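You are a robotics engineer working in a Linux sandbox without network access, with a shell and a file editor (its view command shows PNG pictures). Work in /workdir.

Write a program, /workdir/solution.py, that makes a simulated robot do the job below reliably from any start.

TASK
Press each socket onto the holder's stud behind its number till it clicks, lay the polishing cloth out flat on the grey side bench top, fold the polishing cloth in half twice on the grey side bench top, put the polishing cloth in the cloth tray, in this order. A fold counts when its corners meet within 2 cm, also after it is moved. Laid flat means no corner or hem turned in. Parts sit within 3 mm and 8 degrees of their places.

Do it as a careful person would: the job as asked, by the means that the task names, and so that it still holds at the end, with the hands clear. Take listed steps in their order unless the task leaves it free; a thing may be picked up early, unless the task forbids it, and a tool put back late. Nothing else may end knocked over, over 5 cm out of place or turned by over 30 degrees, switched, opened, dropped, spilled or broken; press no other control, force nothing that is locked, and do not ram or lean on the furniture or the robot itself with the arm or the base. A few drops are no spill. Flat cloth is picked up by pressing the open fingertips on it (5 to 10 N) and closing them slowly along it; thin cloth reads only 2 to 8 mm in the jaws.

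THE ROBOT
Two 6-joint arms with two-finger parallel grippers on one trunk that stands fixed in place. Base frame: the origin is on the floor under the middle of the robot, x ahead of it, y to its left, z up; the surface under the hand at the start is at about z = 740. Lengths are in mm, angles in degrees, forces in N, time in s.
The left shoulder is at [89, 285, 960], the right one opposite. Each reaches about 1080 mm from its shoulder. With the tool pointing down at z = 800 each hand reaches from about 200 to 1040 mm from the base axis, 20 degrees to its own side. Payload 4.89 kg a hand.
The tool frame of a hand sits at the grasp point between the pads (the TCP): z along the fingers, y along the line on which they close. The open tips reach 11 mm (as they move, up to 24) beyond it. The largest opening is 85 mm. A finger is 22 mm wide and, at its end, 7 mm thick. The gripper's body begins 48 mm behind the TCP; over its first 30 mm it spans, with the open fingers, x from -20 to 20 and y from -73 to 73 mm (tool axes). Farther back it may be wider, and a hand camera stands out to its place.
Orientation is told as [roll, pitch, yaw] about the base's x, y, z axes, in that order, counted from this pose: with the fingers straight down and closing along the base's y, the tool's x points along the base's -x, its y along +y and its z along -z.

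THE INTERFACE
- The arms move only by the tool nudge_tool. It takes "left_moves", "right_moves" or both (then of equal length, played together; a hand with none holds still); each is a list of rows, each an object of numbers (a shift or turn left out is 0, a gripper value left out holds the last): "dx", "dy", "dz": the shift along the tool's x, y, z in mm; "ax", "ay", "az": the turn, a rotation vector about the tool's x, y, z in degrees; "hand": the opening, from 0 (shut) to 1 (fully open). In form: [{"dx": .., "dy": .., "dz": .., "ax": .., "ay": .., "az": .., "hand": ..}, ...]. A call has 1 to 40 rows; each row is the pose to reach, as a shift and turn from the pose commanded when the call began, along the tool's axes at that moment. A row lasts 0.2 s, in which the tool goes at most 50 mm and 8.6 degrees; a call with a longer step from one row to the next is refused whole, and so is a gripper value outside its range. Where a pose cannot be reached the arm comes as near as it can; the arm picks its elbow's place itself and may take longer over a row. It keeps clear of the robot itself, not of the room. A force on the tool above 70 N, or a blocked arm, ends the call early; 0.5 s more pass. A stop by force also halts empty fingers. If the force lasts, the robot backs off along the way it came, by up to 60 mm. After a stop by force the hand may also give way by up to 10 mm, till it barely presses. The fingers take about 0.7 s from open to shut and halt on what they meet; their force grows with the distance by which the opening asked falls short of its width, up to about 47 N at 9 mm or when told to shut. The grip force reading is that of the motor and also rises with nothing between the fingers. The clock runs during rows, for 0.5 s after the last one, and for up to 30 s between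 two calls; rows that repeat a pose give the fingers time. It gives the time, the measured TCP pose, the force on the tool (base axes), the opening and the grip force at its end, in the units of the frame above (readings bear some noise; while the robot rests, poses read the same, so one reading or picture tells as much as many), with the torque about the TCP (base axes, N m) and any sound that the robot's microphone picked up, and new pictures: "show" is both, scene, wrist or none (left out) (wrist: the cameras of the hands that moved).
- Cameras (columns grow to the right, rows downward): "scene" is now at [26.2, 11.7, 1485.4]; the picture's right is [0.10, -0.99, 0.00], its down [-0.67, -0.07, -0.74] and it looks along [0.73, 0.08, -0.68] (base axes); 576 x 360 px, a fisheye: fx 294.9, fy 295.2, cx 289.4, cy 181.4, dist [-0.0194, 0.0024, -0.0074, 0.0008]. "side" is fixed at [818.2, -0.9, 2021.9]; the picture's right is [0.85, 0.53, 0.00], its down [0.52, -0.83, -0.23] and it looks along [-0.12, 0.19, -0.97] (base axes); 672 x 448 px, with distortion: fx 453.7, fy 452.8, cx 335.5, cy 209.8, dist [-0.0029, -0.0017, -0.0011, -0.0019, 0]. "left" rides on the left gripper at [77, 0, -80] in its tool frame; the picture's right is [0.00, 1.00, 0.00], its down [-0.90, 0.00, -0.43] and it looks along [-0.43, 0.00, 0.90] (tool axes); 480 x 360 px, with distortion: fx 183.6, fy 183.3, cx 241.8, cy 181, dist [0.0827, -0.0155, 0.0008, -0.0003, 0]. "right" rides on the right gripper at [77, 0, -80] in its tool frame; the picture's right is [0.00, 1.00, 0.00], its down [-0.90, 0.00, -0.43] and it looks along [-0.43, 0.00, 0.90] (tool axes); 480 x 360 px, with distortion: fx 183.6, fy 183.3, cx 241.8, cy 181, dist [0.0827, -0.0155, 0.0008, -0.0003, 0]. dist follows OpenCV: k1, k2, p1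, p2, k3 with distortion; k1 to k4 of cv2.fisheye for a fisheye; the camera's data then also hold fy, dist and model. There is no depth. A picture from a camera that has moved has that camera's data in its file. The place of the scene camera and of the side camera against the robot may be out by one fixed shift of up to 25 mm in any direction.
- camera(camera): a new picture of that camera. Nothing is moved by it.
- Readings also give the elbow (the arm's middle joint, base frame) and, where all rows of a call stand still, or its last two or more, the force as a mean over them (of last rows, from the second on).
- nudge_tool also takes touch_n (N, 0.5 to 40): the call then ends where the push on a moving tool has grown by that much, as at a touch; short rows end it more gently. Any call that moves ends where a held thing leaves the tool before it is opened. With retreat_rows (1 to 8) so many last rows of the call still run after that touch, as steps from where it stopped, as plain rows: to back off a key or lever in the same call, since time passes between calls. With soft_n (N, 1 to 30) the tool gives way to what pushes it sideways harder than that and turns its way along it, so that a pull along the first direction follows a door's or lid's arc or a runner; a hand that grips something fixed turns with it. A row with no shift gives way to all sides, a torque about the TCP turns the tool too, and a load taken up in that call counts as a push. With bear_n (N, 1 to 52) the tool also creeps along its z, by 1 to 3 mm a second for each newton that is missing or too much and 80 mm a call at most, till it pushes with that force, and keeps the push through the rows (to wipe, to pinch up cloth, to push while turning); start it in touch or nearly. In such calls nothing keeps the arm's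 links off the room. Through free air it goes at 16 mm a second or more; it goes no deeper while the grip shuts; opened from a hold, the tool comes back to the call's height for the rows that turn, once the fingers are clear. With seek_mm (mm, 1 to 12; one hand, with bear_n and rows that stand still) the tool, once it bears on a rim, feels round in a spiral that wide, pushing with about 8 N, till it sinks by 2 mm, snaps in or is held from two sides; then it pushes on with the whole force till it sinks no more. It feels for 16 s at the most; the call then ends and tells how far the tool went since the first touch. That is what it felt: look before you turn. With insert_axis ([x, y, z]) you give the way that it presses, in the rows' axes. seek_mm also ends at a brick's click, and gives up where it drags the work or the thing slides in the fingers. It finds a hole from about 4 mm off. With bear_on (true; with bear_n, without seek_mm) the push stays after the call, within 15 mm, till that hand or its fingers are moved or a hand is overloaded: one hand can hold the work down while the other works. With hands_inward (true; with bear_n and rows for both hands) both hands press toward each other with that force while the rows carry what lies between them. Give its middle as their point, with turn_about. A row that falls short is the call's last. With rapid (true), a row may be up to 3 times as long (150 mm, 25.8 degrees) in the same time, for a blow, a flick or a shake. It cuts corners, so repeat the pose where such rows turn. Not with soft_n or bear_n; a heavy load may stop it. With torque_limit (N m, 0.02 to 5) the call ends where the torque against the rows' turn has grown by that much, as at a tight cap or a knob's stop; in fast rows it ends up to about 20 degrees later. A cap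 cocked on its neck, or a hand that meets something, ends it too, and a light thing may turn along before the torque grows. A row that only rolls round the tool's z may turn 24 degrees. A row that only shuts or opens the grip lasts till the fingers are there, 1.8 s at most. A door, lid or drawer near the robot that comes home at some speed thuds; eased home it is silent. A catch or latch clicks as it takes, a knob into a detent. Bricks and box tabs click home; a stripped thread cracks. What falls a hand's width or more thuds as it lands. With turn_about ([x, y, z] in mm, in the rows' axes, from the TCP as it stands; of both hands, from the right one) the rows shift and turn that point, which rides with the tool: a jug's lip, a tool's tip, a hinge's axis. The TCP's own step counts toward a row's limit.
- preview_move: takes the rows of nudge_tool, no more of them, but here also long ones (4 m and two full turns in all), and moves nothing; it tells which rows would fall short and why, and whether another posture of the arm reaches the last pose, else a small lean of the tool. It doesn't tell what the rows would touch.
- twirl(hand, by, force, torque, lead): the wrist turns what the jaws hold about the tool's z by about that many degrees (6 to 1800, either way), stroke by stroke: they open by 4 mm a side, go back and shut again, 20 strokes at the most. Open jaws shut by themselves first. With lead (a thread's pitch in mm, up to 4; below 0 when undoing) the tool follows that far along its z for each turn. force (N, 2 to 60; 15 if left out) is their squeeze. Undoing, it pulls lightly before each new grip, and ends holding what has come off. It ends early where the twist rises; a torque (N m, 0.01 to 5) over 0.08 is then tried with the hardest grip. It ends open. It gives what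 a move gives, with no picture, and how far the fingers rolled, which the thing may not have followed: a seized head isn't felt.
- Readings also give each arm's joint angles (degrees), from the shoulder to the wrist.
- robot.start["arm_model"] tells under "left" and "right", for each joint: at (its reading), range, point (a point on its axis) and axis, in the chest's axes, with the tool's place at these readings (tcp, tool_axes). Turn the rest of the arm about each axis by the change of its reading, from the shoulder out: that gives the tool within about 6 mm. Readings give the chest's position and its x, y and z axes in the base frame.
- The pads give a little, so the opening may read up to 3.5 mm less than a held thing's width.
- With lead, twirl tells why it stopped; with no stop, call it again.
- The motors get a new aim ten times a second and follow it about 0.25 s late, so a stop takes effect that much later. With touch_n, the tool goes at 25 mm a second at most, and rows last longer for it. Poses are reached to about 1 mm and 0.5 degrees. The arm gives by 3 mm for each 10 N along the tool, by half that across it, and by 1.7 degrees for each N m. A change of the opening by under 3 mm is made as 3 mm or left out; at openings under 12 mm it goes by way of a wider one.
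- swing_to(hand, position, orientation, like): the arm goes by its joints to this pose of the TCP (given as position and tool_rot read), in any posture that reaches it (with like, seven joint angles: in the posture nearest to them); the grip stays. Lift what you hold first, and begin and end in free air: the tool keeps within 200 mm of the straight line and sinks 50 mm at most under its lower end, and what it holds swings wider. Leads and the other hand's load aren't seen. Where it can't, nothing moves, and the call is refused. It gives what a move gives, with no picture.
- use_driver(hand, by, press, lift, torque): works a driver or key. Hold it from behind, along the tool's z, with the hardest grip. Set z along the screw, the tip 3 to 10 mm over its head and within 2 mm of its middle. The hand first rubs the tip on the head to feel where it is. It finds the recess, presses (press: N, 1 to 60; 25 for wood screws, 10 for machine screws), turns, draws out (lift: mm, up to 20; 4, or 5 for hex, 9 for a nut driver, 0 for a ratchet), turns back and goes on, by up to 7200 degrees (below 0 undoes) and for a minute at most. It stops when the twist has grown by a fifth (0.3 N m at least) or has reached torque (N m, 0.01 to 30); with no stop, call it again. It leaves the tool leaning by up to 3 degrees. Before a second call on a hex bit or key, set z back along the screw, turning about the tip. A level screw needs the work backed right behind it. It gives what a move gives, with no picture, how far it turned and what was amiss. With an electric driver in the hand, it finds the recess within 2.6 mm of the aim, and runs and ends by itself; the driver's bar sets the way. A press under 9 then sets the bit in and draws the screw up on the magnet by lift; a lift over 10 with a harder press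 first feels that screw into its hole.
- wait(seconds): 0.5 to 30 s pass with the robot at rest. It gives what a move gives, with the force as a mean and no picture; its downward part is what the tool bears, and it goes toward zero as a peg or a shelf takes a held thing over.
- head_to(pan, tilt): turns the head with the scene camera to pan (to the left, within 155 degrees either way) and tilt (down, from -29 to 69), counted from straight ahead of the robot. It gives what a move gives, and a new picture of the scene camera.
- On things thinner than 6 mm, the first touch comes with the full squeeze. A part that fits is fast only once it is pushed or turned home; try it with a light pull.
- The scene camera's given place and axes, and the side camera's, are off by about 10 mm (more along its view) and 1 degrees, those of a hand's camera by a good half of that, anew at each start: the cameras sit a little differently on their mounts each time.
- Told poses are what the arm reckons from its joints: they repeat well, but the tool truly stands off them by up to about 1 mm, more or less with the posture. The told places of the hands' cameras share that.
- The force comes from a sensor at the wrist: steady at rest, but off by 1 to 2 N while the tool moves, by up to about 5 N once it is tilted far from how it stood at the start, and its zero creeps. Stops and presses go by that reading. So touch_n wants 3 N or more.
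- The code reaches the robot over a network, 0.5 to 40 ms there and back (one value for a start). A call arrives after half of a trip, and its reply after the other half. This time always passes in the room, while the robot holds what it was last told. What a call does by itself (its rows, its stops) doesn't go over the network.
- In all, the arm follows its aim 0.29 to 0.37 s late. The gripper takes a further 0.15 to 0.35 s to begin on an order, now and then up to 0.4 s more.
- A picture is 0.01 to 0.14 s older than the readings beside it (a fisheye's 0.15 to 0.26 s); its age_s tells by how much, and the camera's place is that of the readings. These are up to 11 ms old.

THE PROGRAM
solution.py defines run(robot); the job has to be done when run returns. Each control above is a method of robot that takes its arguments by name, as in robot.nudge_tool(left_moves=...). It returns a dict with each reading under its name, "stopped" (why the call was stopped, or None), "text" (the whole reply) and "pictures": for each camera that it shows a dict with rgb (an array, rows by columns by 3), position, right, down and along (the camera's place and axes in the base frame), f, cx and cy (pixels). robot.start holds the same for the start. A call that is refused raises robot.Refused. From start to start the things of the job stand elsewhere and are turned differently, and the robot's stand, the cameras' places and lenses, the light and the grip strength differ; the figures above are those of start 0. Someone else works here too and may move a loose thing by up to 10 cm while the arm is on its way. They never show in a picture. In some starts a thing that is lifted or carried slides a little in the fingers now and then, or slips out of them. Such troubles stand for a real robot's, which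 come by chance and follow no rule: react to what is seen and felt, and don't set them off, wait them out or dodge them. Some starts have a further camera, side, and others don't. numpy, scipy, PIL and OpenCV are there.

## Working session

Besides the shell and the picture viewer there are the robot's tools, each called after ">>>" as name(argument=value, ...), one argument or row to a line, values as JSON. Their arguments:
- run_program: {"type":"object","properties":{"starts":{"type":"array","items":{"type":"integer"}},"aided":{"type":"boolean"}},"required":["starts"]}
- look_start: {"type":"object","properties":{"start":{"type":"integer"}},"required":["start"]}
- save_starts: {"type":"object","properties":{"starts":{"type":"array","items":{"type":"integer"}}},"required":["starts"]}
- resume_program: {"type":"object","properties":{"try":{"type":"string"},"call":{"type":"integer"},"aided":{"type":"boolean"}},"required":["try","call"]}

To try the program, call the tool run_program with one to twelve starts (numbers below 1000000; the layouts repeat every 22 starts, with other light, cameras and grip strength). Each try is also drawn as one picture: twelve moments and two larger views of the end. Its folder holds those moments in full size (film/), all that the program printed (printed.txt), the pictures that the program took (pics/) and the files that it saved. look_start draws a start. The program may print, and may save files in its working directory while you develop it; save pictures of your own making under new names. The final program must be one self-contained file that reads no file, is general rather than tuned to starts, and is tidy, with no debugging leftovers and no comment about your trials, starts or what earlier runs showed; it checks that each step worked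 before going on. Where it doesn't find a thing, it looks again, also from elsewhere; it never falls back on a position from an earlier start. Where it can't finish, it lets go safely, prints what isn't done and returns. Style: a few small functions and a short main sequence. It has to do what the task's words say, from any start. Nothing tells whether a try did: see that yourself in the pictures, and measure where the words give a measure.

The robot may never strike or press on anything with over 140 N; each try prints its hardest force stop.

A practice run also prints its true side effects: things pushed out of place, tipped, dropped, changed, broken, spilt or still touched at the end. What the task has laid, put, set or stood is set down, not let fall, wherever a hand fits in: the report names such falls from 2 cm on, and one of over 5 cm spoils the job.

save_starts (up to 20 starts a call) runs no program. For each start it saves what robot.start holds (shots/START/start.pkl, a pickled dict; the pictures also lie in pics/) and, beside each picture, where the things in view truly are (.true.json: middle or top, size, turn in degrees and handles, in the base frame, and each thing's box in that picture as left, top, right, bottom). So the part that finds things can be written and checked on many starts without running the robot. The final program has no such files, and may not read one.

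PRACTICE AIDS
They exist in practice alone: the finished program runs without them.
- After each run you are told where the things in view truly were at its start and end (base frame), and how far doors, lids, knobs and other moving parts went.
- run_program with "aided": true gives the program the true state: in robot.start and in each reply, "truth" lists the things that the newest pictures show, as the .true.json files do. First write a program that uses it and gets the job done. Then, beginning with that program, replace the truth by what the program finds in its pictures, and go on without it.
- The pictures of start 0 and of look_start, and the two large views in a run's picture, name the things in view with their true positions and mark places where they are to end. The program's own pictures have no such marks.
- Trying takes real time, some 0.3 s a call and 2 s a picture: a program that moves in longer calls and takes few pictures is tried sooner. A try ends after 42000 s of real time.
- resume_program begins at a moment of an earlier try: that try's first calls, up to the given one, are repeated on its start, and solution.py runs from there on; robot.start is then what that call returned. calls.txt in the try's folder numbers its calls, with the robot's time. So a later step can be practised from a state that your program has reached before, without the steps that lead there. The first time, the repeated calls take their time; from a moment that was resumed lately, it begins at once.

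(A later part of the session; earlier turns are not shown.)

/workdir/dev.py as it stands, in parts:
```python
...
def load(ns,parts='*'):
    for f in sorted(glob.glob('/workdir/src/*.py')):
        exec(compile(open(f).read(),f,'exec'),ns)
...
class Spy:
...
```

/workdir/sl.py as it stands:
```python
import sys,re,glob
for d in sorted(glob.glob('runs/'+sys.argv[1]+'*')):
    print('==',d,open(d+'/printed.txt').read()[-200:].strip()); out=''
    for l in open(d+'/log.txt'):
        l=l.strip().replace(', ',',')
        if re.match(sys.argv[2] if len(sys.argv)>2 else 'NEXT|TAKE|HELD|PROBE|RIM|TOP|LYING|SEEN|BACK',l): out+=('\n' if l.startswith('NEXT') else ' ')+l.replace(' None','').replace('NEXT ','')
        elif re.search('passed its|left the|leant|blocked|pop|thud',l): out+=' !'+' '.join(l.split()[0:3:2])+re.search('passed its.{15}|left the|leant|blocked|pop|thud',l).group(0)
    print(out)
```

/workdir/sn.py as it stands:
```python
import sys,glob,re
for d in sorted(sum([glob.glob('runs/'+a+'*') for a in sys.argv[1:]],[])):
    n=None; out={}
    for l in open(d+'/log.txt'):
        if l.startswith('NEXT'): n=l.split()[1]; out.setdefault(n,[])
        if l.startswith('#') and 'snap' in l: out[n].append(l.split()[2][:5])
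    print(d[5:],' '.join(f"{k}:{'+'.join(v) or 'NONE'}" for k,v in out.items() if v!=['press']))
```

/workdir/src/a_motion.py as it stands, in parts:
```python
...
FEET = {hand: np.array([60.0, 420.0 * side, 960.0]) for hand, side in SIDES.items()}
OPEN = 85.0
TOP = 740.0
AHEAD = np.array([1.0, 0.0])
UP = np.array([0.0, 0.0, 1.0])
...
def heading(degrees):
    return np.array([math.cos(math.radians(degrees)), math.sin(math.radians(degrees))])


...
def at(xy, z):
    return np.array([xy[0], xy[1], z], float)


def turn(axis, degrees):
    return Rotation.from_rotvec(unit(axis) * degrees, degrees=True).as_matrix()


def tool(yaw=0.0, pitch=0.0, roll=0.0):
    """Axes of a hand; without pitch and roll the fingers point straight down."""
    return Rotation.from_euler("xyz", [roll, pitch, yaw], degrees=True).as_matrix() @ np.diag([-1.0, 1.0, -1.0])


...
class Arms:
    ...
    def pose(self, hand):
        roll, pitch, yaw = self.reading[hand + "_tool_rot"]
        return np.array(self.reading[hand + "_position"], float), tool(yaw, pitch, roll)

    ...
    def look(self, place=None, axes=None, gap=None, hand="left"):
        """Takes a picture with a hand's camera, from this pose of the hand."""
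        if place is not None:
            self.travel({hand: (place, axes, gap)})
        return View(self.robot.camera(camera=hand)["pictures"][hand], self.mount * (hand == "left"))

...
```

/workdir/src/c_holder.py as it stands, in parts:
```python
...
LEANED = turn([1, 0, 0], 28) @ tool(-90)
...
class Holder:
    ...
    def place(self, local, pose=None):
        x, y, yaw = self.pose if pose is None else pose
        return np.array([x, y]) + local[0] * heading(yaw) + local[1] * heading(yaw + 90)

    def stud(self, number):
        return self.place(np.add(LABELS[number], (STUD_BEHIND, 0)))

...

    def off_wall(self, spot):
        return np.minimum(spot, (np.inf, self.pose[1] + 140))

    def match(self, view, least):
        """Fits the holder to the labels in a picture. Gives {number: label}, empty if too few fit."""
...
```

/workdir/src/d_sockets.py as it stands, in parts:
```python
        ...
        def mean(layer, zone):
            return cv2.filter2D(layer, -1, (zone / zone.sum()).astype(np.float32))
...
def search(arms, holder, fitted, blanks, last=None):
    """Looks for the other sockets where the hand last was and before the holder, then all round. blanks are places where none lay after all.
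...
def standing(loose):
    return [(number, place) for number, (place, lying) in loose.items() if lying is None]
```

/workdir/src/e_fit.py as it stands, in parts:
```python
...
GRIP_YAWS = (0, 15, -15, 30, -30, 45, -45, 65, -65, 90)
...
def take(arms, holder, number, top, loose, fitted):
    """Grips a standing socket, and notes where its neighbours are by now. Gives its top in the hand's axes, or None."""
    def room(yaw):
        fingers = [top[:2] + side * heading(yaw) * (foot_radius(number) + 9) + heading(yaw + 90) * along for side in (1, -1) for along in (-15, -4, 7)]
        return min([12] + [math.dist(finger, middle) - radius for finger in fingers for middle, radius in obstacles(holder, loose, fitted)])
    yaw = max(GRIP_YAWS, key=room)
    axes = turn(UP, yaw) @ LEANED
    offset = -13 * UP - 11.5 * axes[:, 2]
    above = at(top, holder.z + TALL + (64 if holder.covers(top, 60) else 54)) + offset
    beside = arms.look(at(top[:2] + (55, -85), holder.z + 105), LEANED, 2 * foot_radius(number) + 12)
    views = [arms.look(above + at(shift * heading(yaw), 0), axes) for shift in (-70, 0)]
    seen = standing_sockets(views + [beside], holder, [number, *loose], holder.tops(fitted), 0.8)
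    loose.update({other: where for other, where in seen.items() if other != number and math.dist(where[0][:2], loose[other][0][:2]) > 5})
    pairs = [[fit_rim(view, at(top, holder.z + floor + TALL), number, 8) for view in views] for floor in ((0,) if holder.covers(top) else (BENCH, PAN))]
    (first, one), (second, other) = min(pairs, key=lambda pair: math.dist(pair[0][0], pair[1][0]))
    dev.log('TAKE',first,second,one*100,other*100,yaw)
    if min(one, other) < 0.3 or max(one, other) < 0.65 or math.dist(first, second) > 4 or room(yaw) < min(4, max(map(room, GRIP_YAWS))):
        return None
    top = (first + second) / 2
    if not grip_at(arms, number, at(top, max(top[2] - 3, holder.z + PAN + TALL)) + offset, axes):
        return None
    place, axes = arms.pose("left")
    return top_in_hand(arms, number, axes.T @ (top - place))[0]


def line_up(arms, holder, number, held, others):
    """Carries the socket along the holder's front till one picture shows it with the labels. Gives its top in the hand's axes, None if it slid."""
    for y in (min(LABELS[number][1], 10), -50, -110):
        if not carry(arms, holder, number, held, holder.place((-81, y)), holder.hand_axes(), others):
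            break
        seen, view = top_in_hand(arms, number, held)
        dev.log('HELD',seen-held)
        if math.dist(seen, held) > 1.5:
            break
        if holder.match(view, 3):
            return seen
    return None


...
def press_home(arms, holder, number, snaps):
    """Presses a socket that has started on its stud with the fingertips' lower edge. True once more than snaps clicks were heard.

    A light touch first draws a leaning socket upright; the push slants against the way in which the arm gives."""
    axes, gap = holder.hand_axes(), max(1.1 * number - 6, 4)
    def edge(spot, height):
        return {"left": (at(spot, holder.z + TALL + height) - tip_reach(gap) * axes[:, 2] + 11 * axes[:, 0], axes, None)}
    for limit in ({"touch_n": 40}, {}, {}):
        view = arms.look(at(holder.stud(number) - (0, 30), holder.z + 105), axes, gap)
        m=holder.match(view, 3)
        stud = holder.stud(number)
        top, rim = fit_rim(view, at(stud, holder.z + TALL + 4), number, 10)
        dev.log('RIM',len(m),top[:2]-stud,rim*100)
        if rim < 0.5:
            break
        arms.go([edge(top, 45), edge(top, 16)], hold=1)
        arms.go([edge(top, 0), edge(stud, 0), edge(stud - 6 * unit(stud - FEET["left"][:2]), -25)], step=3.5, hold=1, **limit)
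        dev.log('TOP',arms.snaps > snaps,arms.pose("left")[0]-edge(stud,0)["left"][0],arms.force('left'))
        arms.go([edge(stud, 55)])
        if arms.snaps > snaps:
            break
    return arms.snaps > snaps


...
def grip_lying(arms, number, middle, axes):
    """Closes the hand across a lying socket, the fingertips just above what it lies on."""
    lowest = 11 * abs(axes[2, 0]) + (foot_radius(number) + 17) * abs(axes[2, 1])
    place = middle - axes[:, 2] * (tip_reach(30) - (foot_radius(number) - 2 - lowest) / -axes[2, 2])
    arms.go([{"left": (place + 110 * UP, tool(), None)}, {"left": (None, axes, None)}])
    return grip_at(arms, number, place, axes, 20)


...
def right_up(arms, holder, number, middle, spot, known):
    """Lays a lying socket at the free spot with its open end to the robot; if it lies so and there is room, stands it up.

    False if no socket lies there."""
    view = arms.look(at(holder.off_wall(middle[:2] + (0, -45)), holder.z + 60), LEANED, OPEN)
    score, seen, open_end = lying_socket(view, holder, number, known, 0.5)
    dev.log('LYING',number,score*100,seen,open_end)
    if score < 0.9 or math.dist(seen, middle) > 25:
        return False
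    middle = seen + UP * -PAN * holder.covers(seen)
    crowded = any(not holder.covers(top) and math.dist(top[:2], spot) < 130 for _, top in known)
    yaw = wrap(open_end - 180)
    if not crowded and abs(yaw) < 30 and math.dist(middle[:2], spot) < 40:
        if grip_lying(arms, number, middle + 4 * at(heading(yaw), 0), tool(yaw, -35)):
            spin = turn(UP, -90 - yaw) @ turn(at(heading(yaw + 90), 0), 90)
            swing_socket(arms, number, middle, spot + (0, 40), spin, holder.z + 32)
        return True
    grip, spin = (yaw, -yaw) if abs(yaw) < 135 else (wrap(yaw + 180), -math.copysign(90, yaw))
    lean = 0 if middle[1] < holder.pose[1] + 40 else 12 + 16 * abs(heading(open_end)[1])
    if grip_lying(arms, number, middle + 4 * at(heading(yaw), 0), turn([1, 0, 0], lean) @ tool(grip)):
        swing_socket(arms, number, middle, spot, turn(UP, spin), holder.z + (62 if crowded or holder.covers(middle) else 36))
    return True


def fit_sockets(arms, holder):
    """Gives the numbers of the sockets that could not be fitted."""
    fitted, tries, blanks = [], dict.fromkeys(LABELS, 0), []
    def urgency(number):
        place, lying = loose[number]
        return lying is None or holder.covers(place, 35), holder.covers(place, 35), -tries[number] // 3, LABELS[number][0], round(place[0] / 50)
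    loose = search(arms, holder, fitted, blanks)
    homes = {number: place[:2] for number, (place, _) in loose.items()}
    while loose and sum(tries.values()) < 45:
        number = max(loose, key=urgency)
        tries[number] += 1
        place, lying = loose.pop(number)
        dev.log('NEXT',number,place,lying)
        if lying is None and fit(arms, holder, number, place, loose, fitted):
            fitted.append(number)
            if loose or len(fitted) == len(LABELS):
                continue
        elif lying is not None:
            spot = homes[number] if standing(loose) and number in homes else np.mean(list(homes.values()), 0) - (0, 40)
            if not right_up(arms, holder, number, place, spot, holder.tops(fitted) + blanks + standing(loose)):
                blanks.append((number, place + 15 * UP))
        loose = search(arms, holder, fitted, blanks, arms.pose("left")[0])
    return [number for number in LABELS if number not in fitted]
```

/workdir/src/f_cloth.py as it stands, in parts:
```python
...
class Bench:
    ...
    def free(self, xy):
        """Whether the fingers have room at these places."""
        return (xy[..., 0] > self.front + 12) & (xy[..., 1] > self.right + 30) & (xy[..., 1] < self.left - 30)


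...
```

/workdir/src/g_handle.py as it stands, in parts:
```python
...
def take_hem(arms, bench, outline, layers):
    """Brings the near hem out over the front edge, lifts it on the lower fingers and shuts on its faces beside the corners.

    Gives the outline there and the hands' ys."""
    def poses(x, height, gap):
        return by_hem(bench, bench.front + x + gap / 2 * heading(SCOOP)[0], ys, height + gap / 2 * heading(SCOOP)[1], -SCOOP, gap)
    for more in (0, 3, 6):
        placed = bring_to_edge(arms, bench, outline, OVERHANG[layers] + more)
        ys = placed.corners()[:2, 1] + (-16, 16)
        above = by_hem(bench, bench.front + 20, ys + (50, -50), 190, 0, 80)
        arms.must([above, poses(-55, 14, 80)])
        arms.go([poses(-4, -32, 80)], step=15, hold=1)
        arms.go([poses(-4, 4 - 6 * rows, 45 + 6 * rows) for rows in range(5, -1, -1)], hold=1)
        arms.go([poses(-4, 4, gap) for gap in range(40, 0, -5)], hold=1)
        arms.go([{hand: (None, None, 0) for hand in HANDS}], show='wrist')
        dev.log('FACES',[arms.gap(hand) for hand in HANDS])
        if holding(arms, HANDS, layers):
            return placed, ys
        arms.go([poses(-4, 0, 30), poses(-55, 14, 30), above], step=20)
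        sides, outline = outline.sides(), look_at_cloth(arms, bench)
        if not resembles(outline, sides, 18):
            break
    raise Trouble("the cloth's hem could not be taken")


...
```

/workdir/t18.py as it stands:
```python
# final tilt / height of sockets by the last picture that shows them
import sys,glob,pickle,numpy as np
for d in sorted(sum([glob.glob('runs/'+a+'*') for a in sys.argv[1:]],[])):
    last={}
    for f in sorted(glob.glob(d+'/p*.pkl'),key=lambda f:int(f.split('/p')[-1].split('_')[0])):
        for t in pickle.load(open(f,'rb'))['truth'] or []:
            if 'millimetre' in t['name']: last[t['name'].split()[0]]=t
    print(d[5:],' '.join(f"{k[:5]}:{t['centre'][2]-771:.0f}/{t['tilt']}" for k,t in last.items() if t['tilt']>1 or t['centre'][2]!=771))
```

>>> run_program(
  starts=[23,28,30,32,37,34,41,42],
  aided=true,
)

```text
start 23: the program ran to its end; ended at 682 s after 366 calls; force stops 0; side effects: none; picture: runs/053_start23/film.png
truly, at the start (base frame, mm): ten millimetre socket middle [670.0, 499.0, 763.0], turned -90.0 degrees; eleven millimetre socket middle [730.0, 475.0, 763.0], turned -53.0 degrees; twelve millimetre socket middle [670.0, 353.0, 763.0], turned -16.0 degrees; thirteen millimetre socket middle [748.0, 382.0, 755.0], turned 107.0 degrees; fourteen millimetre socket middle [730.0, 572.0, 763.0], turned 58.0 degrees; fifteen millimetre socket middle [670.0, 402.0, 763.0], turned 95.0 degrees; seventeen millimetre socket middle [730.0, 426.0, 763.0], turned 132.0 degrees; nineteen millimetre socket middle [670.0, 450.0, 763.0], turned 169.0 degrees; twenty-one millimetre socket middle [730.0, 523.0, 763.0], turned -154.0 degrees; twenty-two millimetre socket middle [670.0,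 547.0, 763.0], turned -117.0 degrees; twenty-four millimetre socket middle [730.0, 329.0, 763.0], turned -80.0 degrees; polishing cloth middle [800.0, 58.0, 760.0], its own corners [[809.0, 188.0, 741.0], [790.0, 68.0, 741.0], [742.0, -65.0, 741.0], [789.0, -46.0, 752.0]], 20% lying open; grey side bench top top [913.0, 145.0, 740.0], turned -90.0 degrees; cloth tray inside top [772.0, -231.0, 744.0], turned -77.0 degrees; draining pan middle [700.0, 450.0, 746.0], turned -90.0 degrees; socket holder middle [870.0, 425.0, 751.0], turned -90.0 degrees
truly, at the end (base frame, mm): ten millimetre socket middle [910.0, 526.0, 771.0], turned -90.0 degrees; eleven millimetre socket middle [910.0, 484.0, 771.0], turned -54.0 degrees; twelve millimetre socket middle [910.0, 442.0, 771.0], turned -15.0 degrees; thirteen millimetre socket middle [910.0, 400.0, 771.0], turned 147.0 degrees; fourteen millimetre socket middle [910.0, 358.0, 771.0], turned 56.0 degrees; fifteen millimetre socket middle [910.0, 316.0, 771.0], turned 96.0 degrees; seventeen millimetre socket middle [848.0, 523.0, 771.0], turned 133.0 degrees; nineteen millimetre socket middle [848.0, 472.0, 771.0], turned -175.0 degrees; twenty-one millimetre socket middle [848.0, 421.0, 771.0], turned -154.0 degrees; twenty-two millimetre socket middle [848.0, 370.0, 771.0], turned -122.0 degrees; twenty-four millimetre socket middle [848.0, 319.0, 771.0], turned -80.0 degrees; polishing cloth middle [800.0, 58.0, 760.0], its own corners [[809.0, 188.0, 741.0], [790.0, 68.0, 741.0], [742.0, -65.0, 741.0], [789.0, -46.0, 752.0]], 20% lying open; grey side bench top top [913.0, 145.0, 740.0], turned -90.0 degrees; cloth tray inside top [772.0, -231.0, 744.0], turned -77.0 degrees; socket holder middle [870.0, 421.0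, 751.0], turned -90.0 degrees; draining pan middle [696.0, 449.0, 746.0], turned -91.0 degrees

start 28: the program ran to its end; ended at 783 s after 439 calls; force stops 0; side effects: none; picture: runs/053_start28/film.png
truly, at the start (base frame, mm): ten millimetre socket middle [570.0, 399.0, 763.0], turned -90.0 degrees; eleven millimetre socket middle [630.0, 375.0, 763.0], turned -53.0 degrees; twelve millimetre socket middle [570.0, 254.0, 763.0], turned -16.0 degrees; thirteen millimetre socket middle [630.0, 278.0, 763.0], turned 21.0 degrees; fourteen millimetre socket middle [630.0, 472.0, 763.0], turned 58.0 degrees; fifteen millimetre socket middle [570.0, 302.0, 763.0], turned 95.0 degrees; seventeen millimetre socket middle [630.0, 326.0, 763.0], turned 132.0 degrees; nineteen millimetre socket middle [570.0, 351.0, 763.0], turned 169.0 degrees; twenty-one millimetre socket middle [630.0, 423.0, 763.0], turned -154.0 degrees; twenty-two millimetre socket middle [570.0, 448.0, 763.0], turned -117.0 degrees; twenty-four millimetre socket middle [630.0, 229.0, 763.0], turned -80.0 degrees; polishing cloth middle [693.0, -36.0, 763.0], its own corners [[709.0, 88.0, 741.0], [689.0, -32.0, 741.0], [650.0, -165.0, 751.0], [619.0, -71.0, 773.0]], 18% lying open; grey side bench top top [813.0, 45.0, 740.0], turned -90.0 degrees; cloth tray inside top [679.0, -283.0, 744.0], turned -65.0 degrees; cloth tray middle [679.0, -283.0, 757.0], turned -65.0 degrees; draining pan middle [600.0, 350.0, 746.0], turned -90.0 degrees
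truly, at the end (base frame, mm): ten millimetre socket middle [804.0, 430.0, 771.0], turned -100.0 degrees; eleven millimetre socket middle [804.0, 388.0, 771.0], turned -53.0 degrees; twelve millimetre socket middle [804.0, 346.0, 771.0], turned -15.0 degrees; thirteen millimetre socket middle [805.0, 304.0, 771.0], turned 22.0 degrees; fourteen millimetre socket middle [805.0, 262.0, 771.0], turned 147.0 degrees; fifteen millimetre socket middle [805.0, 220.0, 771.0], turned 97.0 degrees; seventeen millimetre socket middle [742.0, 427.0, 771.0], turned 128.0 degrees; nineteen millimetre socket middle [742.0, 376.0, 771.0], turned 169.0 degrees; twenty-one millimetre socket middle [743.0, 325.0, 771.0], turned -153.0 degrees; twenty-two millimetre socket middle [743.0, 274.0, 771.0], turned -116.0 degrees; twenty-four millimetre socket middle [743.0, 223.0, 771.0], turned -79.0 degrees; polishing cloth middle [693.0, -36.0, 763.0], its own corners [[709.0, 88.0, 741.0], [689.0, -32.0, 741.0], [650.0, -165.0, 751.0], [619.0, -71.0, 773.0]], 18% lying open; grey side bench top top [813.0, 45.0, 740.0], turned -90.0 degrees; cloth tray inside top [679.0, -283.0, 744.0], turned -65.0 degrees; socket holder middle [765.0, 325.0, 751.0], turned -90.0 degrees; draining pan middle [601.0, 350.0, 746.0], turned -90.0 degrees

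start 30: the program ran to its end; ended at 444 s after 270 calls; force stops 0; side effects: none; picture: runs/053_start30/film.png
truly, at the start (base frame, mm): ten millimetre socket middle [570.0, 399.0, 763.0], turned -90.0 degrees; eleven millimetre socket middle [630.0, 375.0, 763.0], turned -53.0 degrees; twelve millimetre socket middle [570.0, 254.0, 763.0], turned -16.0 degrees; thirteen millimetre socket middle [630.0, 278.0, 763.0], turned 21.0 degrees; fourteen millimetre socket middle [630.0, 472.0, 763.0], turned 58.0 degrees; fifteen millimetre socket middle [570.0, 302.0, 763.0], turned 95.0 degrees; seventeen millimetre socket middle [630.0, 326.0, 763.0], turned 132.0 degrees; nineteen millimetre socket middle [570.0, 351.0, 763.0], turned 169.0 degrees; twenty-one millimetre socket middle [630.0, 423.0, 763.0], turned -154.0 degrees; twenty-two millimetre socket middle [570.0, 448.0, 763.0], turned -117.0 degrees; twenty-four millimetre socket middle [630.0, 229.0, 763.0], turned -80.0 degrees; polishing cloth middle [700.0, -42.0, 760.0], its own corners [[709.0, 88.0, 741.0], [689.0, -32.0, 741.0], [641.0, -165.0, 741.0], [686.0, -144.0, 753.0]], 20% lying open; grey side bench top top [813.0, 45.0, 740.0], turned -90.0 degrees; cloth tray inside top [674.0, -311.0, 744.0], turned -59.0 degrees; draining pan middle [600.0, 350.0, 746.0], turned -90.0 degrees; socket holder middle [770.0, 325.0, 751.0], turned -90.0 degrees
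truly, at the end (base frame, mm): ten millimetre socket middle [806.0, 426.0, 771.0], turned -90.0 degrees; eleven millimetre socket middle [806.0, 384.0, 771.0], turned -53.0 degrees; twelve millimetre socket middle [806.0, 342.0, 771.0], turned -15.0 degrees; thirteen millimetre socket middle [806.0, 300.0, 771.0], turned 21.0 degrees; fourteen millimetre socket middle [806.0, 258.0, 771.0], turned 58.0 degrees; fifteen millimetre socket middle [806.0, 216.0, 771.0], turned 95.0 degrees; seventeen millimetre socket middle [744.0, 423.0, 771.0], turned 132.0 degrees; nineteen millimetre socket middle [744.0, 372.0, 771.0], turned 169.0 degrees; twenty-one millimetre socket middle [744.0, 321.0, 771.0], turned -154.0 degrees; twenty-two millimetre socket middle [744.0, 270.0, 771.0], turned -117.0 degrees; twenty-four millimetre socket middle [744.0, 219.0, 771.0], turned -80.0 degrees; polishing cloth middle [700.0, -42.0, 760.0], its own corners [[709.0, 88.0, 741.0], [689.0, -32.0, 741.0], [641.0, -165.0, 741.0], [686.0, -144.0, 753.0]], 20% lying open; grey side bench top top [813.0, 45.0, 740.0], turned -90.0 degrees; cloth tray inside top [674.0, -311.0, 744.0], turned -59.0 degrees; socket holder middle [766.0, 321.0, 751.0], turned -90.0 degrees; draining pan middle [600.0, 350.0, 746.0], turned -90.0 degrees

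start 32: the program ran to its end; ended at 496 s after 300 calls; force stops 0; side effects: none; picture: runs/053_start32/film.png
truly, at the start (base frame, mm): ten millimetre socket middle [570.0, 449.0, 763.0], turned -90.0 degrees; eleven millimetre socket middle [630.0, 425.0, 763.0], turned -53.0 degrees; twelve millimetre socket middle [570.0, 304.0, 763.0], turned -16.0 degrees; thirteen millimetre socket middle [630.0, 328.0, 763.0], turned 21.0 degrees; fourteen millimetre socket middle [630.0, 522.0, 763.0], turned 58.0 degrees; fifteen millimetre socket middle [570.0, 352.0, 763.0], turned 95.0 degrees; seventeen millimetre socket middle [630.0, 376.0, 763.0], turned 132.0 degrees; nineteen millimetre socket middle [570.0, 401.0, 763.0], turned 169.0 degrees; twenty-one millimetre socket middle [630.0, 473.0, 763.0], turned -154.0 degrees; twenty-two millimetre socket middle [570.0, 498.0, 763.0], turned -117.0 degrees; twenty-four millimetre socket middle [630.0, 279.0, 763.0], turned -80.0 degrees; polishing cloth middle [703.0, 9.0, 763.0], its own corners [[708.0, 139.0, 741.0], [690.0, 18.0, 741.0], [652.0, -111.0, 745.0], [698.0, -96.0, 783.0]], 19% lying open; grey side bench top top [813.0, 95.0, 740.0], turned -90.0 degrees; cloth tray inside top [683.0, -226.0, 744.0], turned -68.0 degrees; draining pan middle [600.0, 400.0, 746.0], turned -90.0 degrees; cloth tray middle [683.0, -226.0, 757.0], turned -68.0 degrees
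truly, at the end (base frame, mm): ten millimetre socket middle [801.0, 479.0, 771.0], turned -88.0 degrees; eleven millimetre socket middle [802.0, 437.0, 771.0], turned -52.0 degrees; twelve millimetre socket middle [803.0, 395.0, 771.0], turned -13.0 degrees; thirteen millimetre socket middle [804.0, 353.0, 771.0], turned 22.0 degrees; fourteen millimetre socket middle [805.0, 311.0, 771.0], turned 59.0 degrees; fifteen millimetre socket middle [806.0, 269.0, 771.0], turned 112.0 degrees; seventeen millimetre socket middle [739.0, 475.0, 771.0], turned 134.0 degrees; nineteen millimetre socket middle [740.0, 424.0, 771.0], turned -123.0 degrees; twenty-one millimetre socket middle [741.0, 373.0, 771.0], turned -153.0 degrees; twenty-two millimetre socket middle [742.0, 322.0, 771.0], turned -116.0 degrees; twenty-four millimetre socket middle [744.0, 271.0, 771.0], turned -78.0 degrees; polishing cloth middle [703.0, 9.0, 763.0], its own corners [[708.0, 139.0, 741.0], [690.0, 18.0, 741.0], [652.0, -111.0, 745.0], [698.0, -96.0, 783.0]], 19% lying open; grey side bench top top [813.0, 95.0, 740.0], turned -90.0 degrees; cloth tray inside top [683.0, -226.0, 744.0], turned -68.0 degrees; socket holder middle [763.0, 373.0, 751.0], turned -89.0 degrees; draining pan middle [600.0, 400.0, 746.0], turned -90.0 degrees

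start 37: the program ran to its end; ended at 468 s after 270 calls; force stops 0; side effects: none; picture: runs/053_start37/film.png
truly, at the start (base frame, mm): ten millimetre socket middle [520.0, 399.0, 763.0], turned -90.0 degrees; eleven millimetre socket middle [580.0, 375.0, 763.0], turned -53.0 degrees; twelve millimetre socket middle [520.0, 254.0, 763.0], turned -16.0 degrees; thirteen millimetre socket middle [580.0, 278.0, 763.0], turned 21.0 degrees; fourteen millimetre socket middle [580.0, 472.0, 763.0], turned 58.0 degrees; fifteen millimetre socket middle [520.0, 302.0, 763.0], turned 95.0 degrees; seventeen millimetre socket middle [580.0, 326.0, 763.0], turned 132.0 degrees; nineteen millimetre socket middle [520.0, 351.0, 763.0], turned 169.0 degrees; twenty-one millimetre socket middle [580.0, 423.0, 763.0], turned -154.0 degrees; twenty-two millimetre socket middle [520.0, 448.0, 763.0], turned -117.0 degrees; twenty-four millimetre socket middle [580.0, 229.0, 763.0], turned -80.0 degrees; polishing cloth middle [650.0, -42.0, 760.0], its own corners [[659.0, 88.0, 741.0], [640.0, -32.0, 741.0], [592.0, -165.0, 741.0], [639.0, -146.0, 752.0]], 20% lying open; grey side bench top top [763.0, 45.0, 740.0], turned -90.0 degrees; cloth tray inside top [574.0, -338.0, 744.0], turned -86.0 degrees; socket holder middle [720.0, 325.0, 751.0], turned -90.0 degrees; cloth tray middle [574.0, -338.0, 757.0], turned -86.0 degrees
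truly, at the end (base frame, mm): ten millimetre socket middle [759.0, 429.0, 771.0], turned -90.0 degrees; eleven millimetre socket middle [759.0, 387.0, 771.0], turned -55.0 degrees; twelve millimetre socket middle [758.0, 345.0, 771.0], turned -16.0 degrees; thirteen millimetre socket middle [758.0, 303.0, 771.0], turned 22.0 degrees; fourteen millimetre socket middle [758.0, 261.0, 771.0], turned 57.0 degrees; fifteen millimetre socket middle [758.0, 219.0, 771.0], turned 97.0 degrees; seventeen millimetre socket middle [697.0, 426.0, 771.0], turned 132.0 degrees; nineteen millimetre socket middle [697.0, 375.0, 771.0], turned 169.0 degrees; twenty-one millimetre socket middle [696.0, 324.0, 771.0], turned -154.0 degrees; twenty-two millimetre socket middle [696.0, 273.0, 771.0], turned -117.0 degrees; twenty-four millimetre socket middle [696.0, 222.0, 771.0], turned -80.0 degrees; polishing cloth middle [650.0, -42.0, 760.0], its own corners [[659.0, 88.0, 741.0], [640.0, -32.0, 741.0], [592.0, -165.0, 741.0], [639.0, -146.0, 752.0]], 20% lying open; grey side bench top top [763.0, 45.0, 740.0], turned -90.0 degrees; cloth tray inside top [574.0, -338.0, 744.0], turned -86.0 degrees; socket holder middle [718.0, 324.0, 751.0], turned -90.0 degrees; draining pan middle [550.0, 350.0, 746.0], turned -90.0 degrees

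start 34: the program ran to its end; ended at 452 s after 270 calls; force stops 0; side effects: none; picture: runs/053_start34/film.png
truly, at the start (base frame, mm): ten millimetre socket middle [620.0, 399.0, 763.0], turned -90.0 degrees; eleven millimetre socket middle [680.0, 375.0, 763.0], turned -53.0 degrees; twelve millimetre socket middle [620.0, 253.0, 763.0], turned -16.0 degrees; thirteen millimetre socket middle [680.0, 278.0, 763.0], turned 21.0 degrees; fourteen millimetre socket middle [680.0, 472.0, 763.0], turned 58.0 degrees; fifteen millimetre socket middle [620.0, 302.0, 763.0], turned 95.0 degrees; seventeen millimetre socket middle [680.0, 326.0, 763.0], turned 132.0 degrees; nineteen millimetre socket middle [620.0, 350.0, 763.0], turned 169.0 degrees; twenty-one millimetre socket middle [680.0, 423.0, 763.0], turned -154.0 degrees; twenty-two millimetre socket middle [620.0, 447.0, 763.0], turned -117.0 degrees; twenty-four millimetre socket middle [680.0, 229.0, 763.0], turned -80.0 degrees; polishing cloth middle [759.0, -40.0, 765.0], its own corners [[755.0, 91.0, 741.0], [740.0, -32.0, 741.0], [697.0, -152.0, 745.0], [843.0, -76.0, 741.0]], 23% lying open; grey side bench top top [863.0, 45.0, 740.0], turned -90.0 degrees; cloth tray inside top [726.0, -227.0, 744.0], turned -92.0 degrees; draining pan middle [650.0, 350.0, 746.0], turned -90.0 degrees; cloth tray middle [726.0, -227.0, 757.0], turned -92.0 degrees
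truly, at the end (base frame, mm): ten millimetre socket middle [856.0, 429.0, 771.0], turned -90.0 degrees; eleven millimetre socket middle [856.0, 387.0, 771.0], turned -55.0 degrees; twelve millimetre socket middle [855.0, 345.0, 771.0], turned -15.0 degrees; thirteen millimetre socket middle [855.0, 303.0, 771.0], turned 22.0 degrees; fourteen millimetre socket middle [854.0, 261.0, 771.0], turned 58.0 degrees; fifteen millimetre socket middle [854.0, 219.0, 771.0], turned 95.0 degrees; seventeen millimetre socket middle [794.0, 427.0, 771.0], turned 131.0 degrees; nineteen millimetre socket middle [794.0, 376.0, 771.0], turned 168.0 degrees; twenty-one millimetre socket middle [793.0, 325.0, 771.0], turned -154.0 degrees; twenty-two millimetre socket middle [793.0, 274.0, 771.0], turned -118.0 degrees; twenty-four millimetre socket middle [792.0, 223.0, 771.0], turned -80.0 degrees; polishing cloth middle [759.0, -40.0, 765.0], its own corners [[755.0, 91.0, 741.0], [740.0, -32.0, 741.0], [697.0, -152.0, 745.0], [843.0, -76.0, 741.0]], 23% lying open; grey side bench top top [863.0, 45.0, 740.0], turned -90.0 degrees; cloth tray inside top [726.0, -227.0, 744.0], turned -92.0 degrees; socket holder middle [815.0, 324.0, 751.0], turned -91.0 degrees; draining pan middle [650.0, 350.0, 746.0], turned -90.0 degrees

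start 41: the program ran to its end; ended at 450 s after 270 calls; force stops 0; side effects: none; picture: runs/053_start41/film.png
truly, at the start (base frame, mm): ten millimetre socket middle [520.0, 449.0, 763.0], turned -90.0 degrees; eleven millimetre socket middle [580.0, 425.0, 763.0], turned -53.0 degrees; twelve millimetre socket middle [520.0, 304.0, 763.0], turned -16.0 degrees; thirteen millimetre socket middle [580.0, 328.0, 763.0], turned 21.0 degrees; fourteen millimetre socket middle [580.0, 522.0, 763.0], turned 58.0 degrees; fifteen millimetre socket middle [520.0, 352.0, 763.0], turned 95.0 degrees; seventeen millimetre socket middle [580.0, 376.0, 763.0], turned 132.0 degrees; nineteen millimetre socket middle [520.0, 401.0, 763.0], turned 169.0 degrees; twenty-one millimetre socket middle [580.0, 473.0, 763.0], turned -154.0 degrees; twenty-two millimetre socket middle [520.0, 498.0, 763.0], turned -117.0 degrees; twenty-four millimetre socket middle [580.0, 279.0, 763.0], turned -80.0 degrees; polishing cloth middle [650.0, 8.0, 760.0], its own corners [[659.0, 138.0, 741.0], [640.0, 18.0, 741.0], [592.0, -115.0, 741.0], [639.0, -96.0, 752.0]], 20% lying open; grey side bench top top [763.0, 95.0, 740.0], turned -90.0 degrees; cloth tray inside top [611.0, -277.0, 744.0], turned -68.0 degrees; draining pan middle [550.0, 400.0, 746.0], turned -90.0 degrees; socket holder middle [720.0, 375.0, 751.0], turned -90.0 degrees
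truly, at the end (base frame, mm): ten millimetre socket middle [763.0, 477.0, 771.0], turned -92.0 degrees; eleven millimetre socket middle [762.0, 435.0, 771.0], turned -55.0 degrees; twelve millimetre socket middle [761.0, 393.0, 771.0], turned -16.0 degrees; thirteen millimetre socket middle [760.0, 352.0, 771.0], turned 20.0 degrees; fourteen millimetre socket middle [759.0, 310.0, 771.0], turned 57.0 degrees; fifteen millimetre socket middle [758.0, 268.0, 771.0], turned 95.0 degrees; seventeen millimetre socket middle [701.0, 476.0, 771.0], turned 131.0 degrees; nineteen millimetre socket middle [700.0, 425.0, 771.0], turned 167.0 degrees; twenty-one millimetre socket middle [698.0, 374.0, 771.0], turned -155.0 degrees; twenty-two millimetre socket middle [697.0, 323.0, 771.0], turned -119.0 degrees; twenty-four millimetre socket middle [696.0, 272.0, 771.0], turned -81.0 degrees; polishing cloth middle [650.0, 8.0, 760.0], its own corners [[659.0, 138.0, 741.0], [640.0, 18.0, 741.0], [592.0, -115.0, 741.0], [639.0, -96.0, 752.0]], 20% lying open; grey side bench top top [763.0, 95.0, 740.0], turned -90.0 degrees; cloth tray inside top [611.0, -277.0, 744.0], turned -68.0 degrees; socket holder middle [720.0, 374.0, 751.0], turned -91.0 degrees; draining pan middle [550.0, 400.0, 746.0], turned -90.0 degrees

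start 42: the program ran to its end; ended at 445 s after 270 calls; force stops 0; side effects: none; picture: runs/053_start42/film.png
truly, at the start (base frame, mm): ten millimetre socket middle [620.0, 399.0, 763.0], turned -90.0 degrees; eleven millimetre socket middle [680.0, 375.0, 763.0], turned -53.0 degrees; twelve millimetre socket middle [620.0, 253.0, 763.0], turned -16.0 degrees; thirteen millimetre socket middle [680.0, 278.0, 763.0], turned 21.0 degrees; fourteen millimetre socket middle [680.0, 472.0, 763.0], turned 58.0 degrees; fifteen millimetre socket middle [620.0, 302.0, 763.0], turned 95.0 degrees; seventeen millimetre socket middle [680.0, 326.0, 763.0], turned 132.0 degrees; nineteen millimetre socket middle [620.0, 350.0, 763.0], turned 169.0 degrees; twenty-one millimetre socket middle [680.0, 423.0, 763.0], turned -154.0 degrees; twenty-two millimetre socket middle [620.0, 447.0, 763.0], turned -117.0 degrees; twenty-four millimetre socket middle [680.0, 229.0, 763.0], turned -80.0 degrees; polishing cloth middle [750.0, -42.0, 760.0], its own corners [[759.0, 88.0, 741.0], [740.0, -32.0, 741.0], [692.0, -165.0, 741.0], [739.0, -146.0, 752.0]], 20% lying open; grey side bench top top [863.0, 45.0, 740.0], turned -90.0 degrees; cloth tray inside top [682.0, -330.0, 744.0], turned -88.0 degrees; draining pan middle [650.0, 350.0, 746.0], turned -90.0 degrees; cloth tray middle [682.0, -330.0, 757.0], turned -88.0 degrees
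truly, at the end (base frame, mm): ten millimetre socket middle [861.0, 431.0, 771.0], turned -90.0 degrees; eleven millimetre socket middle [862.0, 389.0, 771.0], turned -53.0 degrees; twelve millimetre socket middle [862.0, 347.0, 771.0], turned -12.0 degrees; thirteen millimetre socket middle [862.0, 305.0, 771.0], turned 21.0 degrees; fourteen millimetre socket middle [862.0, 263.0, 771.0], turned 58.0 degrees; fifteen millimetre socket middle [862.0, 221.0, 771.0], turned 96.0 degrees; seventeen millimetre socket middle [799.0, 428.0, 771.0], turned 132.0 degrees; nineteen millimetre socket middle [799.0, 377.0, 771.0], turned 169.0 degrees; twenty-one millimetre socket middle [800.0, 326.0, 771.0], turned -155.0 degrees; twenty-two millimetre socket middle [800.0, 275.0, 771.0], turned -121.0 degrees; twenty-four millimetre socket middle [800.0, 224.0, 771.0], turned -80.0 degrees; polishing cloth middle [750.0, -42.0, 760.0], its own corners [[759.0, 88.0, 741.0], [740.0, -32.0, 741.0], [692.0, -165.0, 741.0], [739.0, -146.0, 752.0]], 20% lying open; grey side bench top top [863.0, 45.0, 740.0], turned -90.0 degrees; cloth tray inside top [682.0, -330.0, 744.0], turned -88.0 degrees; socket holder middle [822.0, 326.0, 751.0], turned -90.0 degrees; draining pan middle [650.0, 350.0, 746.0], turned -90.0 degrees
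```

```bash
cd /workdir; python sn.py 053; python t18.py 053; python sl.py 053_start28 'NEXT|HELD|PROBE|RIM|TOP|LYING|SEEN|BACK'| cut -c1-260; python sl.py 053_start32 'NEXT|HELD|BACK' | grep -E 'BACK|HELD.*HELD'; cat runs/053*/log.txt | grep '^RIM' | awk '{print $2}' | sort -n | uniq -c | tr '\n' ';';  cat runs/053*/log.txt | grep '^RIM' | awk '{print $NF}' | sort -n | head -8 | tr '\n' ' '; grep -h "^TOP False" runs/053*/log.txt;  cat runs/053*/log.txt | grep '^RIM' | python -c "
import sys,re,numpy as np
v=np.array([eval(re.search(r'\[.*\]',l)[0]) for l in sys.stdin]); print(v.mean(0),v.std(0),np.sort(np.linalg.norm(v,axis=1))[-10:].round(1))"
```

```text
053_start23 
053_start28 
053_start30 
053_start32 
053_start34 
053_start37 19:feel_
053_start41 24:feel_
053_start42 
053_start23 thirt:4/1
053_start28 fourt:2/1
053_start30 twent:4/3
053_start32 seven:4/4
053_start34 ninet:5/3
053_start37 twent:4/1
053_start41 ninet:6/3
053_start42 twent:6/4
== runs/053_start28 

11 [629.9,374.8,782.5] HELD [-0.1,-0.1,-0.0] PROBE True 6.0 RIM 5 [-1.3,-0.2] 73.8 TOP True [0.3,0.3,-0.1] [-3.0,-1.1,4.6]
14 [629.9,471.8,782.5] !#61 carryleft the BACK 0.0 SEEN 10 72.1 [650.0,382.4,755.5] 258 SEEN 14 110.0 [651.5,466.7,755.5] 342 SEEN 10 87.7 [564.5,195.5,755.5] 180
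13 [629.8,277.9,782.5] HELD [0.4,-0.2,0.2] PROBE True 3.7 RIM 8 [-1.4,-0.6] 59.5 TOP True [0.0,-0.5,-0.1] [-1.1,-0.5,4.7]
15 [569.7,302.2,782.5] HELD [-0.2,-0.4,-0.1] PROBE True 7.0 RIM 9 [-0.7,-3.8] 84.1 TOP True [1.0,0.2,0.0] [-1.3,-1.7,4.1]
12 [569.8,253.8,782.5] HELD [0.2,-0.3,0.1] PROBE True 5.8 RIM 7 [-0.8,-0.4] 73.7 TOP True [0.1,-0.4,-0.1] [-0.9,-0.8,3.6]
24 [629.7,229.6,782.5] HELD [0.4,0.2,0.2] PROBE True 5.2 RIM 8 [-1.4,-1.5] 79.4 TOP True [0.8,0.0,0.1] [-0.9,-1.5,4.9]
21 [630.5,423.3,782.5] HELD [0.0,-0.1,0.0] PROBE True 4.3 RIM 5 [-1.8,0.0] 69.3 TOP True [0.6,-0.5,-0.1] [-1.2,-0.7,4.4]
17 [629.9,326.2,782.5] HELD [-0.0,-0.3,-0.0] PROBE True 4.4 RIM 0 [-1.1,-0.5] 83.0 TOP True [-0.1,0.3,-0.1] [0.6,-0.4,2.6]
19 [570.0,350.4,782.5] HELD [-0.3,0.1,-0.2] PROBE False 5.0 RIM 3 [0.2,-1.0] 76.3 TOP True [-2.1,0.5,-0.4] [-0.9,-1.8,5.1]
22 [569.8,447.2,782.5] HELD [0.0,-0.2,0.0] PROBE True 5.2 RIM 7 [0.8,-0.6] 73.9 TOP True [0.1,-0.1,-0.0] [-0.4,-0.2,2.9]
14 [651.5,466.7,755.5] 342 LYING 14 93.1 [647.4,469.3,755.5] 336 !#298 grip_lyingleant SEEN 14 111.8 [598.5,300.2,755.5] 234
10 [571.7,394.4,782.5] !#330 carryleft the BACK 0.0 SEEN 14 112.7 [598.9,300.3,755.5] 240
10 [656.2,359.1,782.5] HELD [0.2,0.0,0.1] HELD [0.2,0.4,0.1] PROBE True 2.2 RIM 0 [-0.8,-1.3] 74.9 TOP True [-0.3,-0.9,-0.2] [-3.1,-0.4,4.0]
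14 [598.9,300.3,755.5] 240 LYING 14 102.3 [602.8,306.1,755.5] 240 SEEN 14 107.0 [598.7,307.5,755.5] 186
14 [598.7,307.5,755.5] 186 LYING 14 107.4 [601.2,308.7,755.5] 180
14 [602.0,351.1,782.5] HELD [-0.1,-0.1,-0.0] PROBE True 7.6 RIM 5 [-1.4,-0.6] 86.3 TOP True [0.2,-0.5,-0.2] [0.0,-0.5,3.8]
17 [630.0,375.8,782.4] HELD [-2.1,-0.1,-1.1] BACK 23.7
     14 0;     10 3;      1 4;     18 5;      8 6;     11 7;     16 8;      7 9;      3 10;59.5 69.3 73.7 73.8 73.9 74.9 75.8 76.3 [-0.8375     -0.74659091] [0.73288231 1.1082284 ] [2.5 2.5 2.8 3.  3.  3.1 3.2 3.5 3.9 4.8]
```

```bash
cd /workdir; grep -E '^#(29[5-9]|30[0-6]) ' runs/053_start28/log.txt | cut -c1-420; grep -l leant runs/04[5-9]*/log.txt runs/05*/log.txt; cat runs/053*/log.txt | awk '/^NEXT/{n=$2} /^RIM/{c[n" "$2]++} END{for(k in c) print k,c[k]}' | sort -n | awk '$2<5' | tr '\n' ';'
```

```text
#295 nudge_ press_home t=501.4 (2s) L[743.8,272.8,870.3] r[0,28,-90] F[-1.6,-1.0,-0.7] g17.7/0 
#296 nudge_ travel t=503.2 (1s) L[650.5,421.1,811.4] r[0,28,-90] F[-1.8,-0.8,-0.6] g85.3/0 
#297 camera look t=None (0s) camera=left 
#298 nudge_ grip_lying t=507.6 (3s) L[644.8,435.8,868.9] r[3,5,-18] F[-1.1,0.2,0.0] g85.3/0 the left forearm leant on something, up to 70 N | hardest press of base, trunk or arm so far: 65 N | stops so far: 1 | stopped in row 12 (left hand): the arm was blocked (forearm on something outside); the commanded pose is now the measured one
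#299 nudge_ grip_at t=509.6 (1s) L[643.3,463.1,814.4] r[17,8,-23] F[-0.6,-1.3,0.5] g42.4/0 hardest press of base, trunk or arm so far: 65 N | stops so far: 1
#300 nudge_ grip_at t=511.8 (2s) L[643.6,463.0,778.4] r[17,8,-23] F[-0.3,-1.0,0.2] g42.4/0 touch_n=6 hardest press of base, trunk or arm so far: 65 N | stops so far: 1
#301 nudge_ grip_at t=513.8 (2s) L[643.5,463.0,778.5] r[17,8,-23] F[-0.6,-0.9,0.0] g21.6/40 hardest press of base, trunk or arm so far: 65 N | stops so far: 1
#302 nudge_ swing_socket t=517.2 (5s) L[597.0,314.3,810.4] r[17,8,-113] F[0.0,-1.5,-0.3] g21.6/41 hardest press of base, trunk or arm so far: 65 N | stops so far: 1
#303 nudge_ set_down t=520.9 (5s) L[597.2,313.8,778.4] r[17,8,-113] F[-0.7,-1.6,0.0] g21.6/40 touch_n=4 hardest press of base, trunk or arm so far: 65 N | stops so far: 1 | stopped in row 16 (left hand): the force on the tool changed by as much as was asked; the commanded pose now lies on the row's line, as far along as the tool got
#304 nudge_ let_go t=522.1 (2s) L[597.2,313.8,778.4] r[17,8,-113] F[-1.1,-1.5,0.3] g32.8/0 hardest press of base, trunk or arm so far: 65 N | stops so far: 1
#305 nudge_ let_go t=523.2 (1s) L[596.9,313.9,843.2] r[17,8,-113] F[-1.1,-0.1,0.5] g32.8/0 hardest press of base, trunk or arm so far: 65 N | stops so far: 1
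#306 nudge_ travel t=527.0 (3s) L[765.7,325.2,931.6] r[0,0,0] F[-1.2,-0.7,0.0] g85.3/0 hardest press of base, trunk or arm so far: 65 N | stops so far: 1
runs/053_start28/log.txt
10 0 3;10 3 5;13 4 1;17 0 8;19 0 3;19 3 5;
```

```bash
cd /workdir; python - <<'EOF'
s=open('src/e_fit.py').read()
def rep(a,b):
    global s
    assert a in s,a
    s=s.replace(a,b)
rep('''    yaw = max(GRIP_YAWS, key=room)
''','''    yaws = [yaw for yaw in GRIP_YAWS if yaw == 0 or holder.spares_wall(top, turn(UP, yaw) @ LEANED)]
    yaw = max(yaws, key=room)
''')
rep('max(map(room, GRIP_YAWS))','max(map(room, yaws))')
rep('''view = arms.look(at(holder.stud(number) - (0, 30), holder.z + 105), axes, gap)''','''view = arms.look(at(np.minimum(holder.stud(number), (np.inf, holder.pose[1] + 35)) - (0, 30), holder.z + 105), axes, gap)''')
rep('if rim < 0.5:','if rim < 0.3:')
rep('''(place + 110 * UP, tool(), None)''','''(place + 110 * UP, tool(0, 0, 28), None)''')
rep('''    lean = 0 if middle[1] < holder.pose[1] + 40 else 12 + 16 * abs(heading(open_end)[1])
''','''    lean = next((lean for lean in range(0, 36, 3) if holder.spares_wall(middle, tool(0, 0, lean))), 36)
''')
rep('''def fit_sockets(arms, holder):''','''def free_spot(homes, tops):
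    """Where to handle a lying socket: amid the sockets' first places once none stands there, else at the rightmost of them that is free."""
    if not tops:
        return np.mean(homes, 0) - (0, 40)
    return min(homes, key=lambda home: (min(math.dist(home, top[:2]) for _, top in tops) < 35, home[1]))


def fit_sockets(arms, holder):''')
rep('''LABELS[number][0], round(place[0] / 50)
''','''LABELS[number][0], round(place[0] / 50), -place[1]
''')
rep('''    homes = {number: place[:2] for number, (place, _) in loose.items()}
''','''    homes = [place[:2] for place, _ in loose.values()]
''')
rep('''            spot = homes[number] if standing(loose) and number in homes else np.mean(list(homes.values()), 0) - (0, 40)
            if not right_up(arms, holder, number, place, spot, holder''','''            if not right_up(arms, holder, number, place, free_spot(homes, standing(loose)), holder''')
open('src/e_fit.py','w').write(s)
s=open('src/c_holder.py').read()
rep('''    def off_wall(self, spot):''','''    def spares_wall(self, place, axes):
        """Whether the left forearm keeps off the wall beside the bench when the hand is at this pose."""
        return place[1] - WRIST * axes[1, 2] < self.pose[1] + 70

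    def off_wall(self, spot):''')
open('src/c_holder.py','w').write(s)
s=open('src/a_motion.py').read()
rep('''OPEN = 85.0
''','''WRIST = 266.0
OPEN = 85.0
''')
open('src/a_motion.py','w').write(s)
s=open('src/g_handle.py').read()
rep('266 *','WRIST *')
open('src/g_handle.py','w').write(s)
EOF
python -c "
import dev; dev.load(globals())
print(np.round(tool(0,0,28)[:,2],2), np.round(LEANED[:,2],2))"; grep -n "turn(\[1, 0, 0\]" src/*.py
```

```text
[ 0.    0.47 -0.88] [ 0.    0.47 -0.88]
src/c_holder.py:13:LEANED = turn([1, 0, 0], 28) @ tool(-90)
src/e_fit.py:218:    if grip_lying(arms, number, middle + 4 * at(heading(yaw), 0), turn([1, 0, 0], lean) @ tool(grip)):
```

```bash
cd /workdir; sed -i 's/< self.pose\[1\] + 70/< self.pose[1] + 80/' src/c_holder.py; sed -i 's/for lean in range(0, 36, 3) if/for lean in range(36) if/' src/e_fit.py; cat > build.py <<'EOF'
# builds the single-file program from src/, without the development hooks
import glob,re,sys,ast
text=''.join(open(f).read() for f in sorted(glob.glob('/workdir/src/*.py')))
lines=[l for l in text.split('\n') if not re.match(r"\s*(if laid and tray: )?dev\.",l)]
text='\n'.join(lines).replace(", show='wrist'","").replace("m=holder.match","holder.match")
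text=re.sub(r'\n{4,}','\n\n\n',text)
assert 'dev' not in re.findall(r'\w+',text)
ast.parse(text)
open(sys.argv[1],'w').write(text)
print(len(text.split('\n')),'lines; longest',max(map(len,text.split('\n'))))
EOF
python build.py /tmp/sol.py; python -m pyflakes /tmp/sol.py 2>&1 | head; cat > solution.py <<'EOF'
import sys; sys.path.insert(0,'/workdir')
import xc, dev
def run(robot):
    xc.run(dev.Spy(robot))
EOF
grep -n "^def run" xc.py
```

```text
1308 lines; longest 161
python3.13: No module named pyflakes
62:def run_sockets(robot):
```

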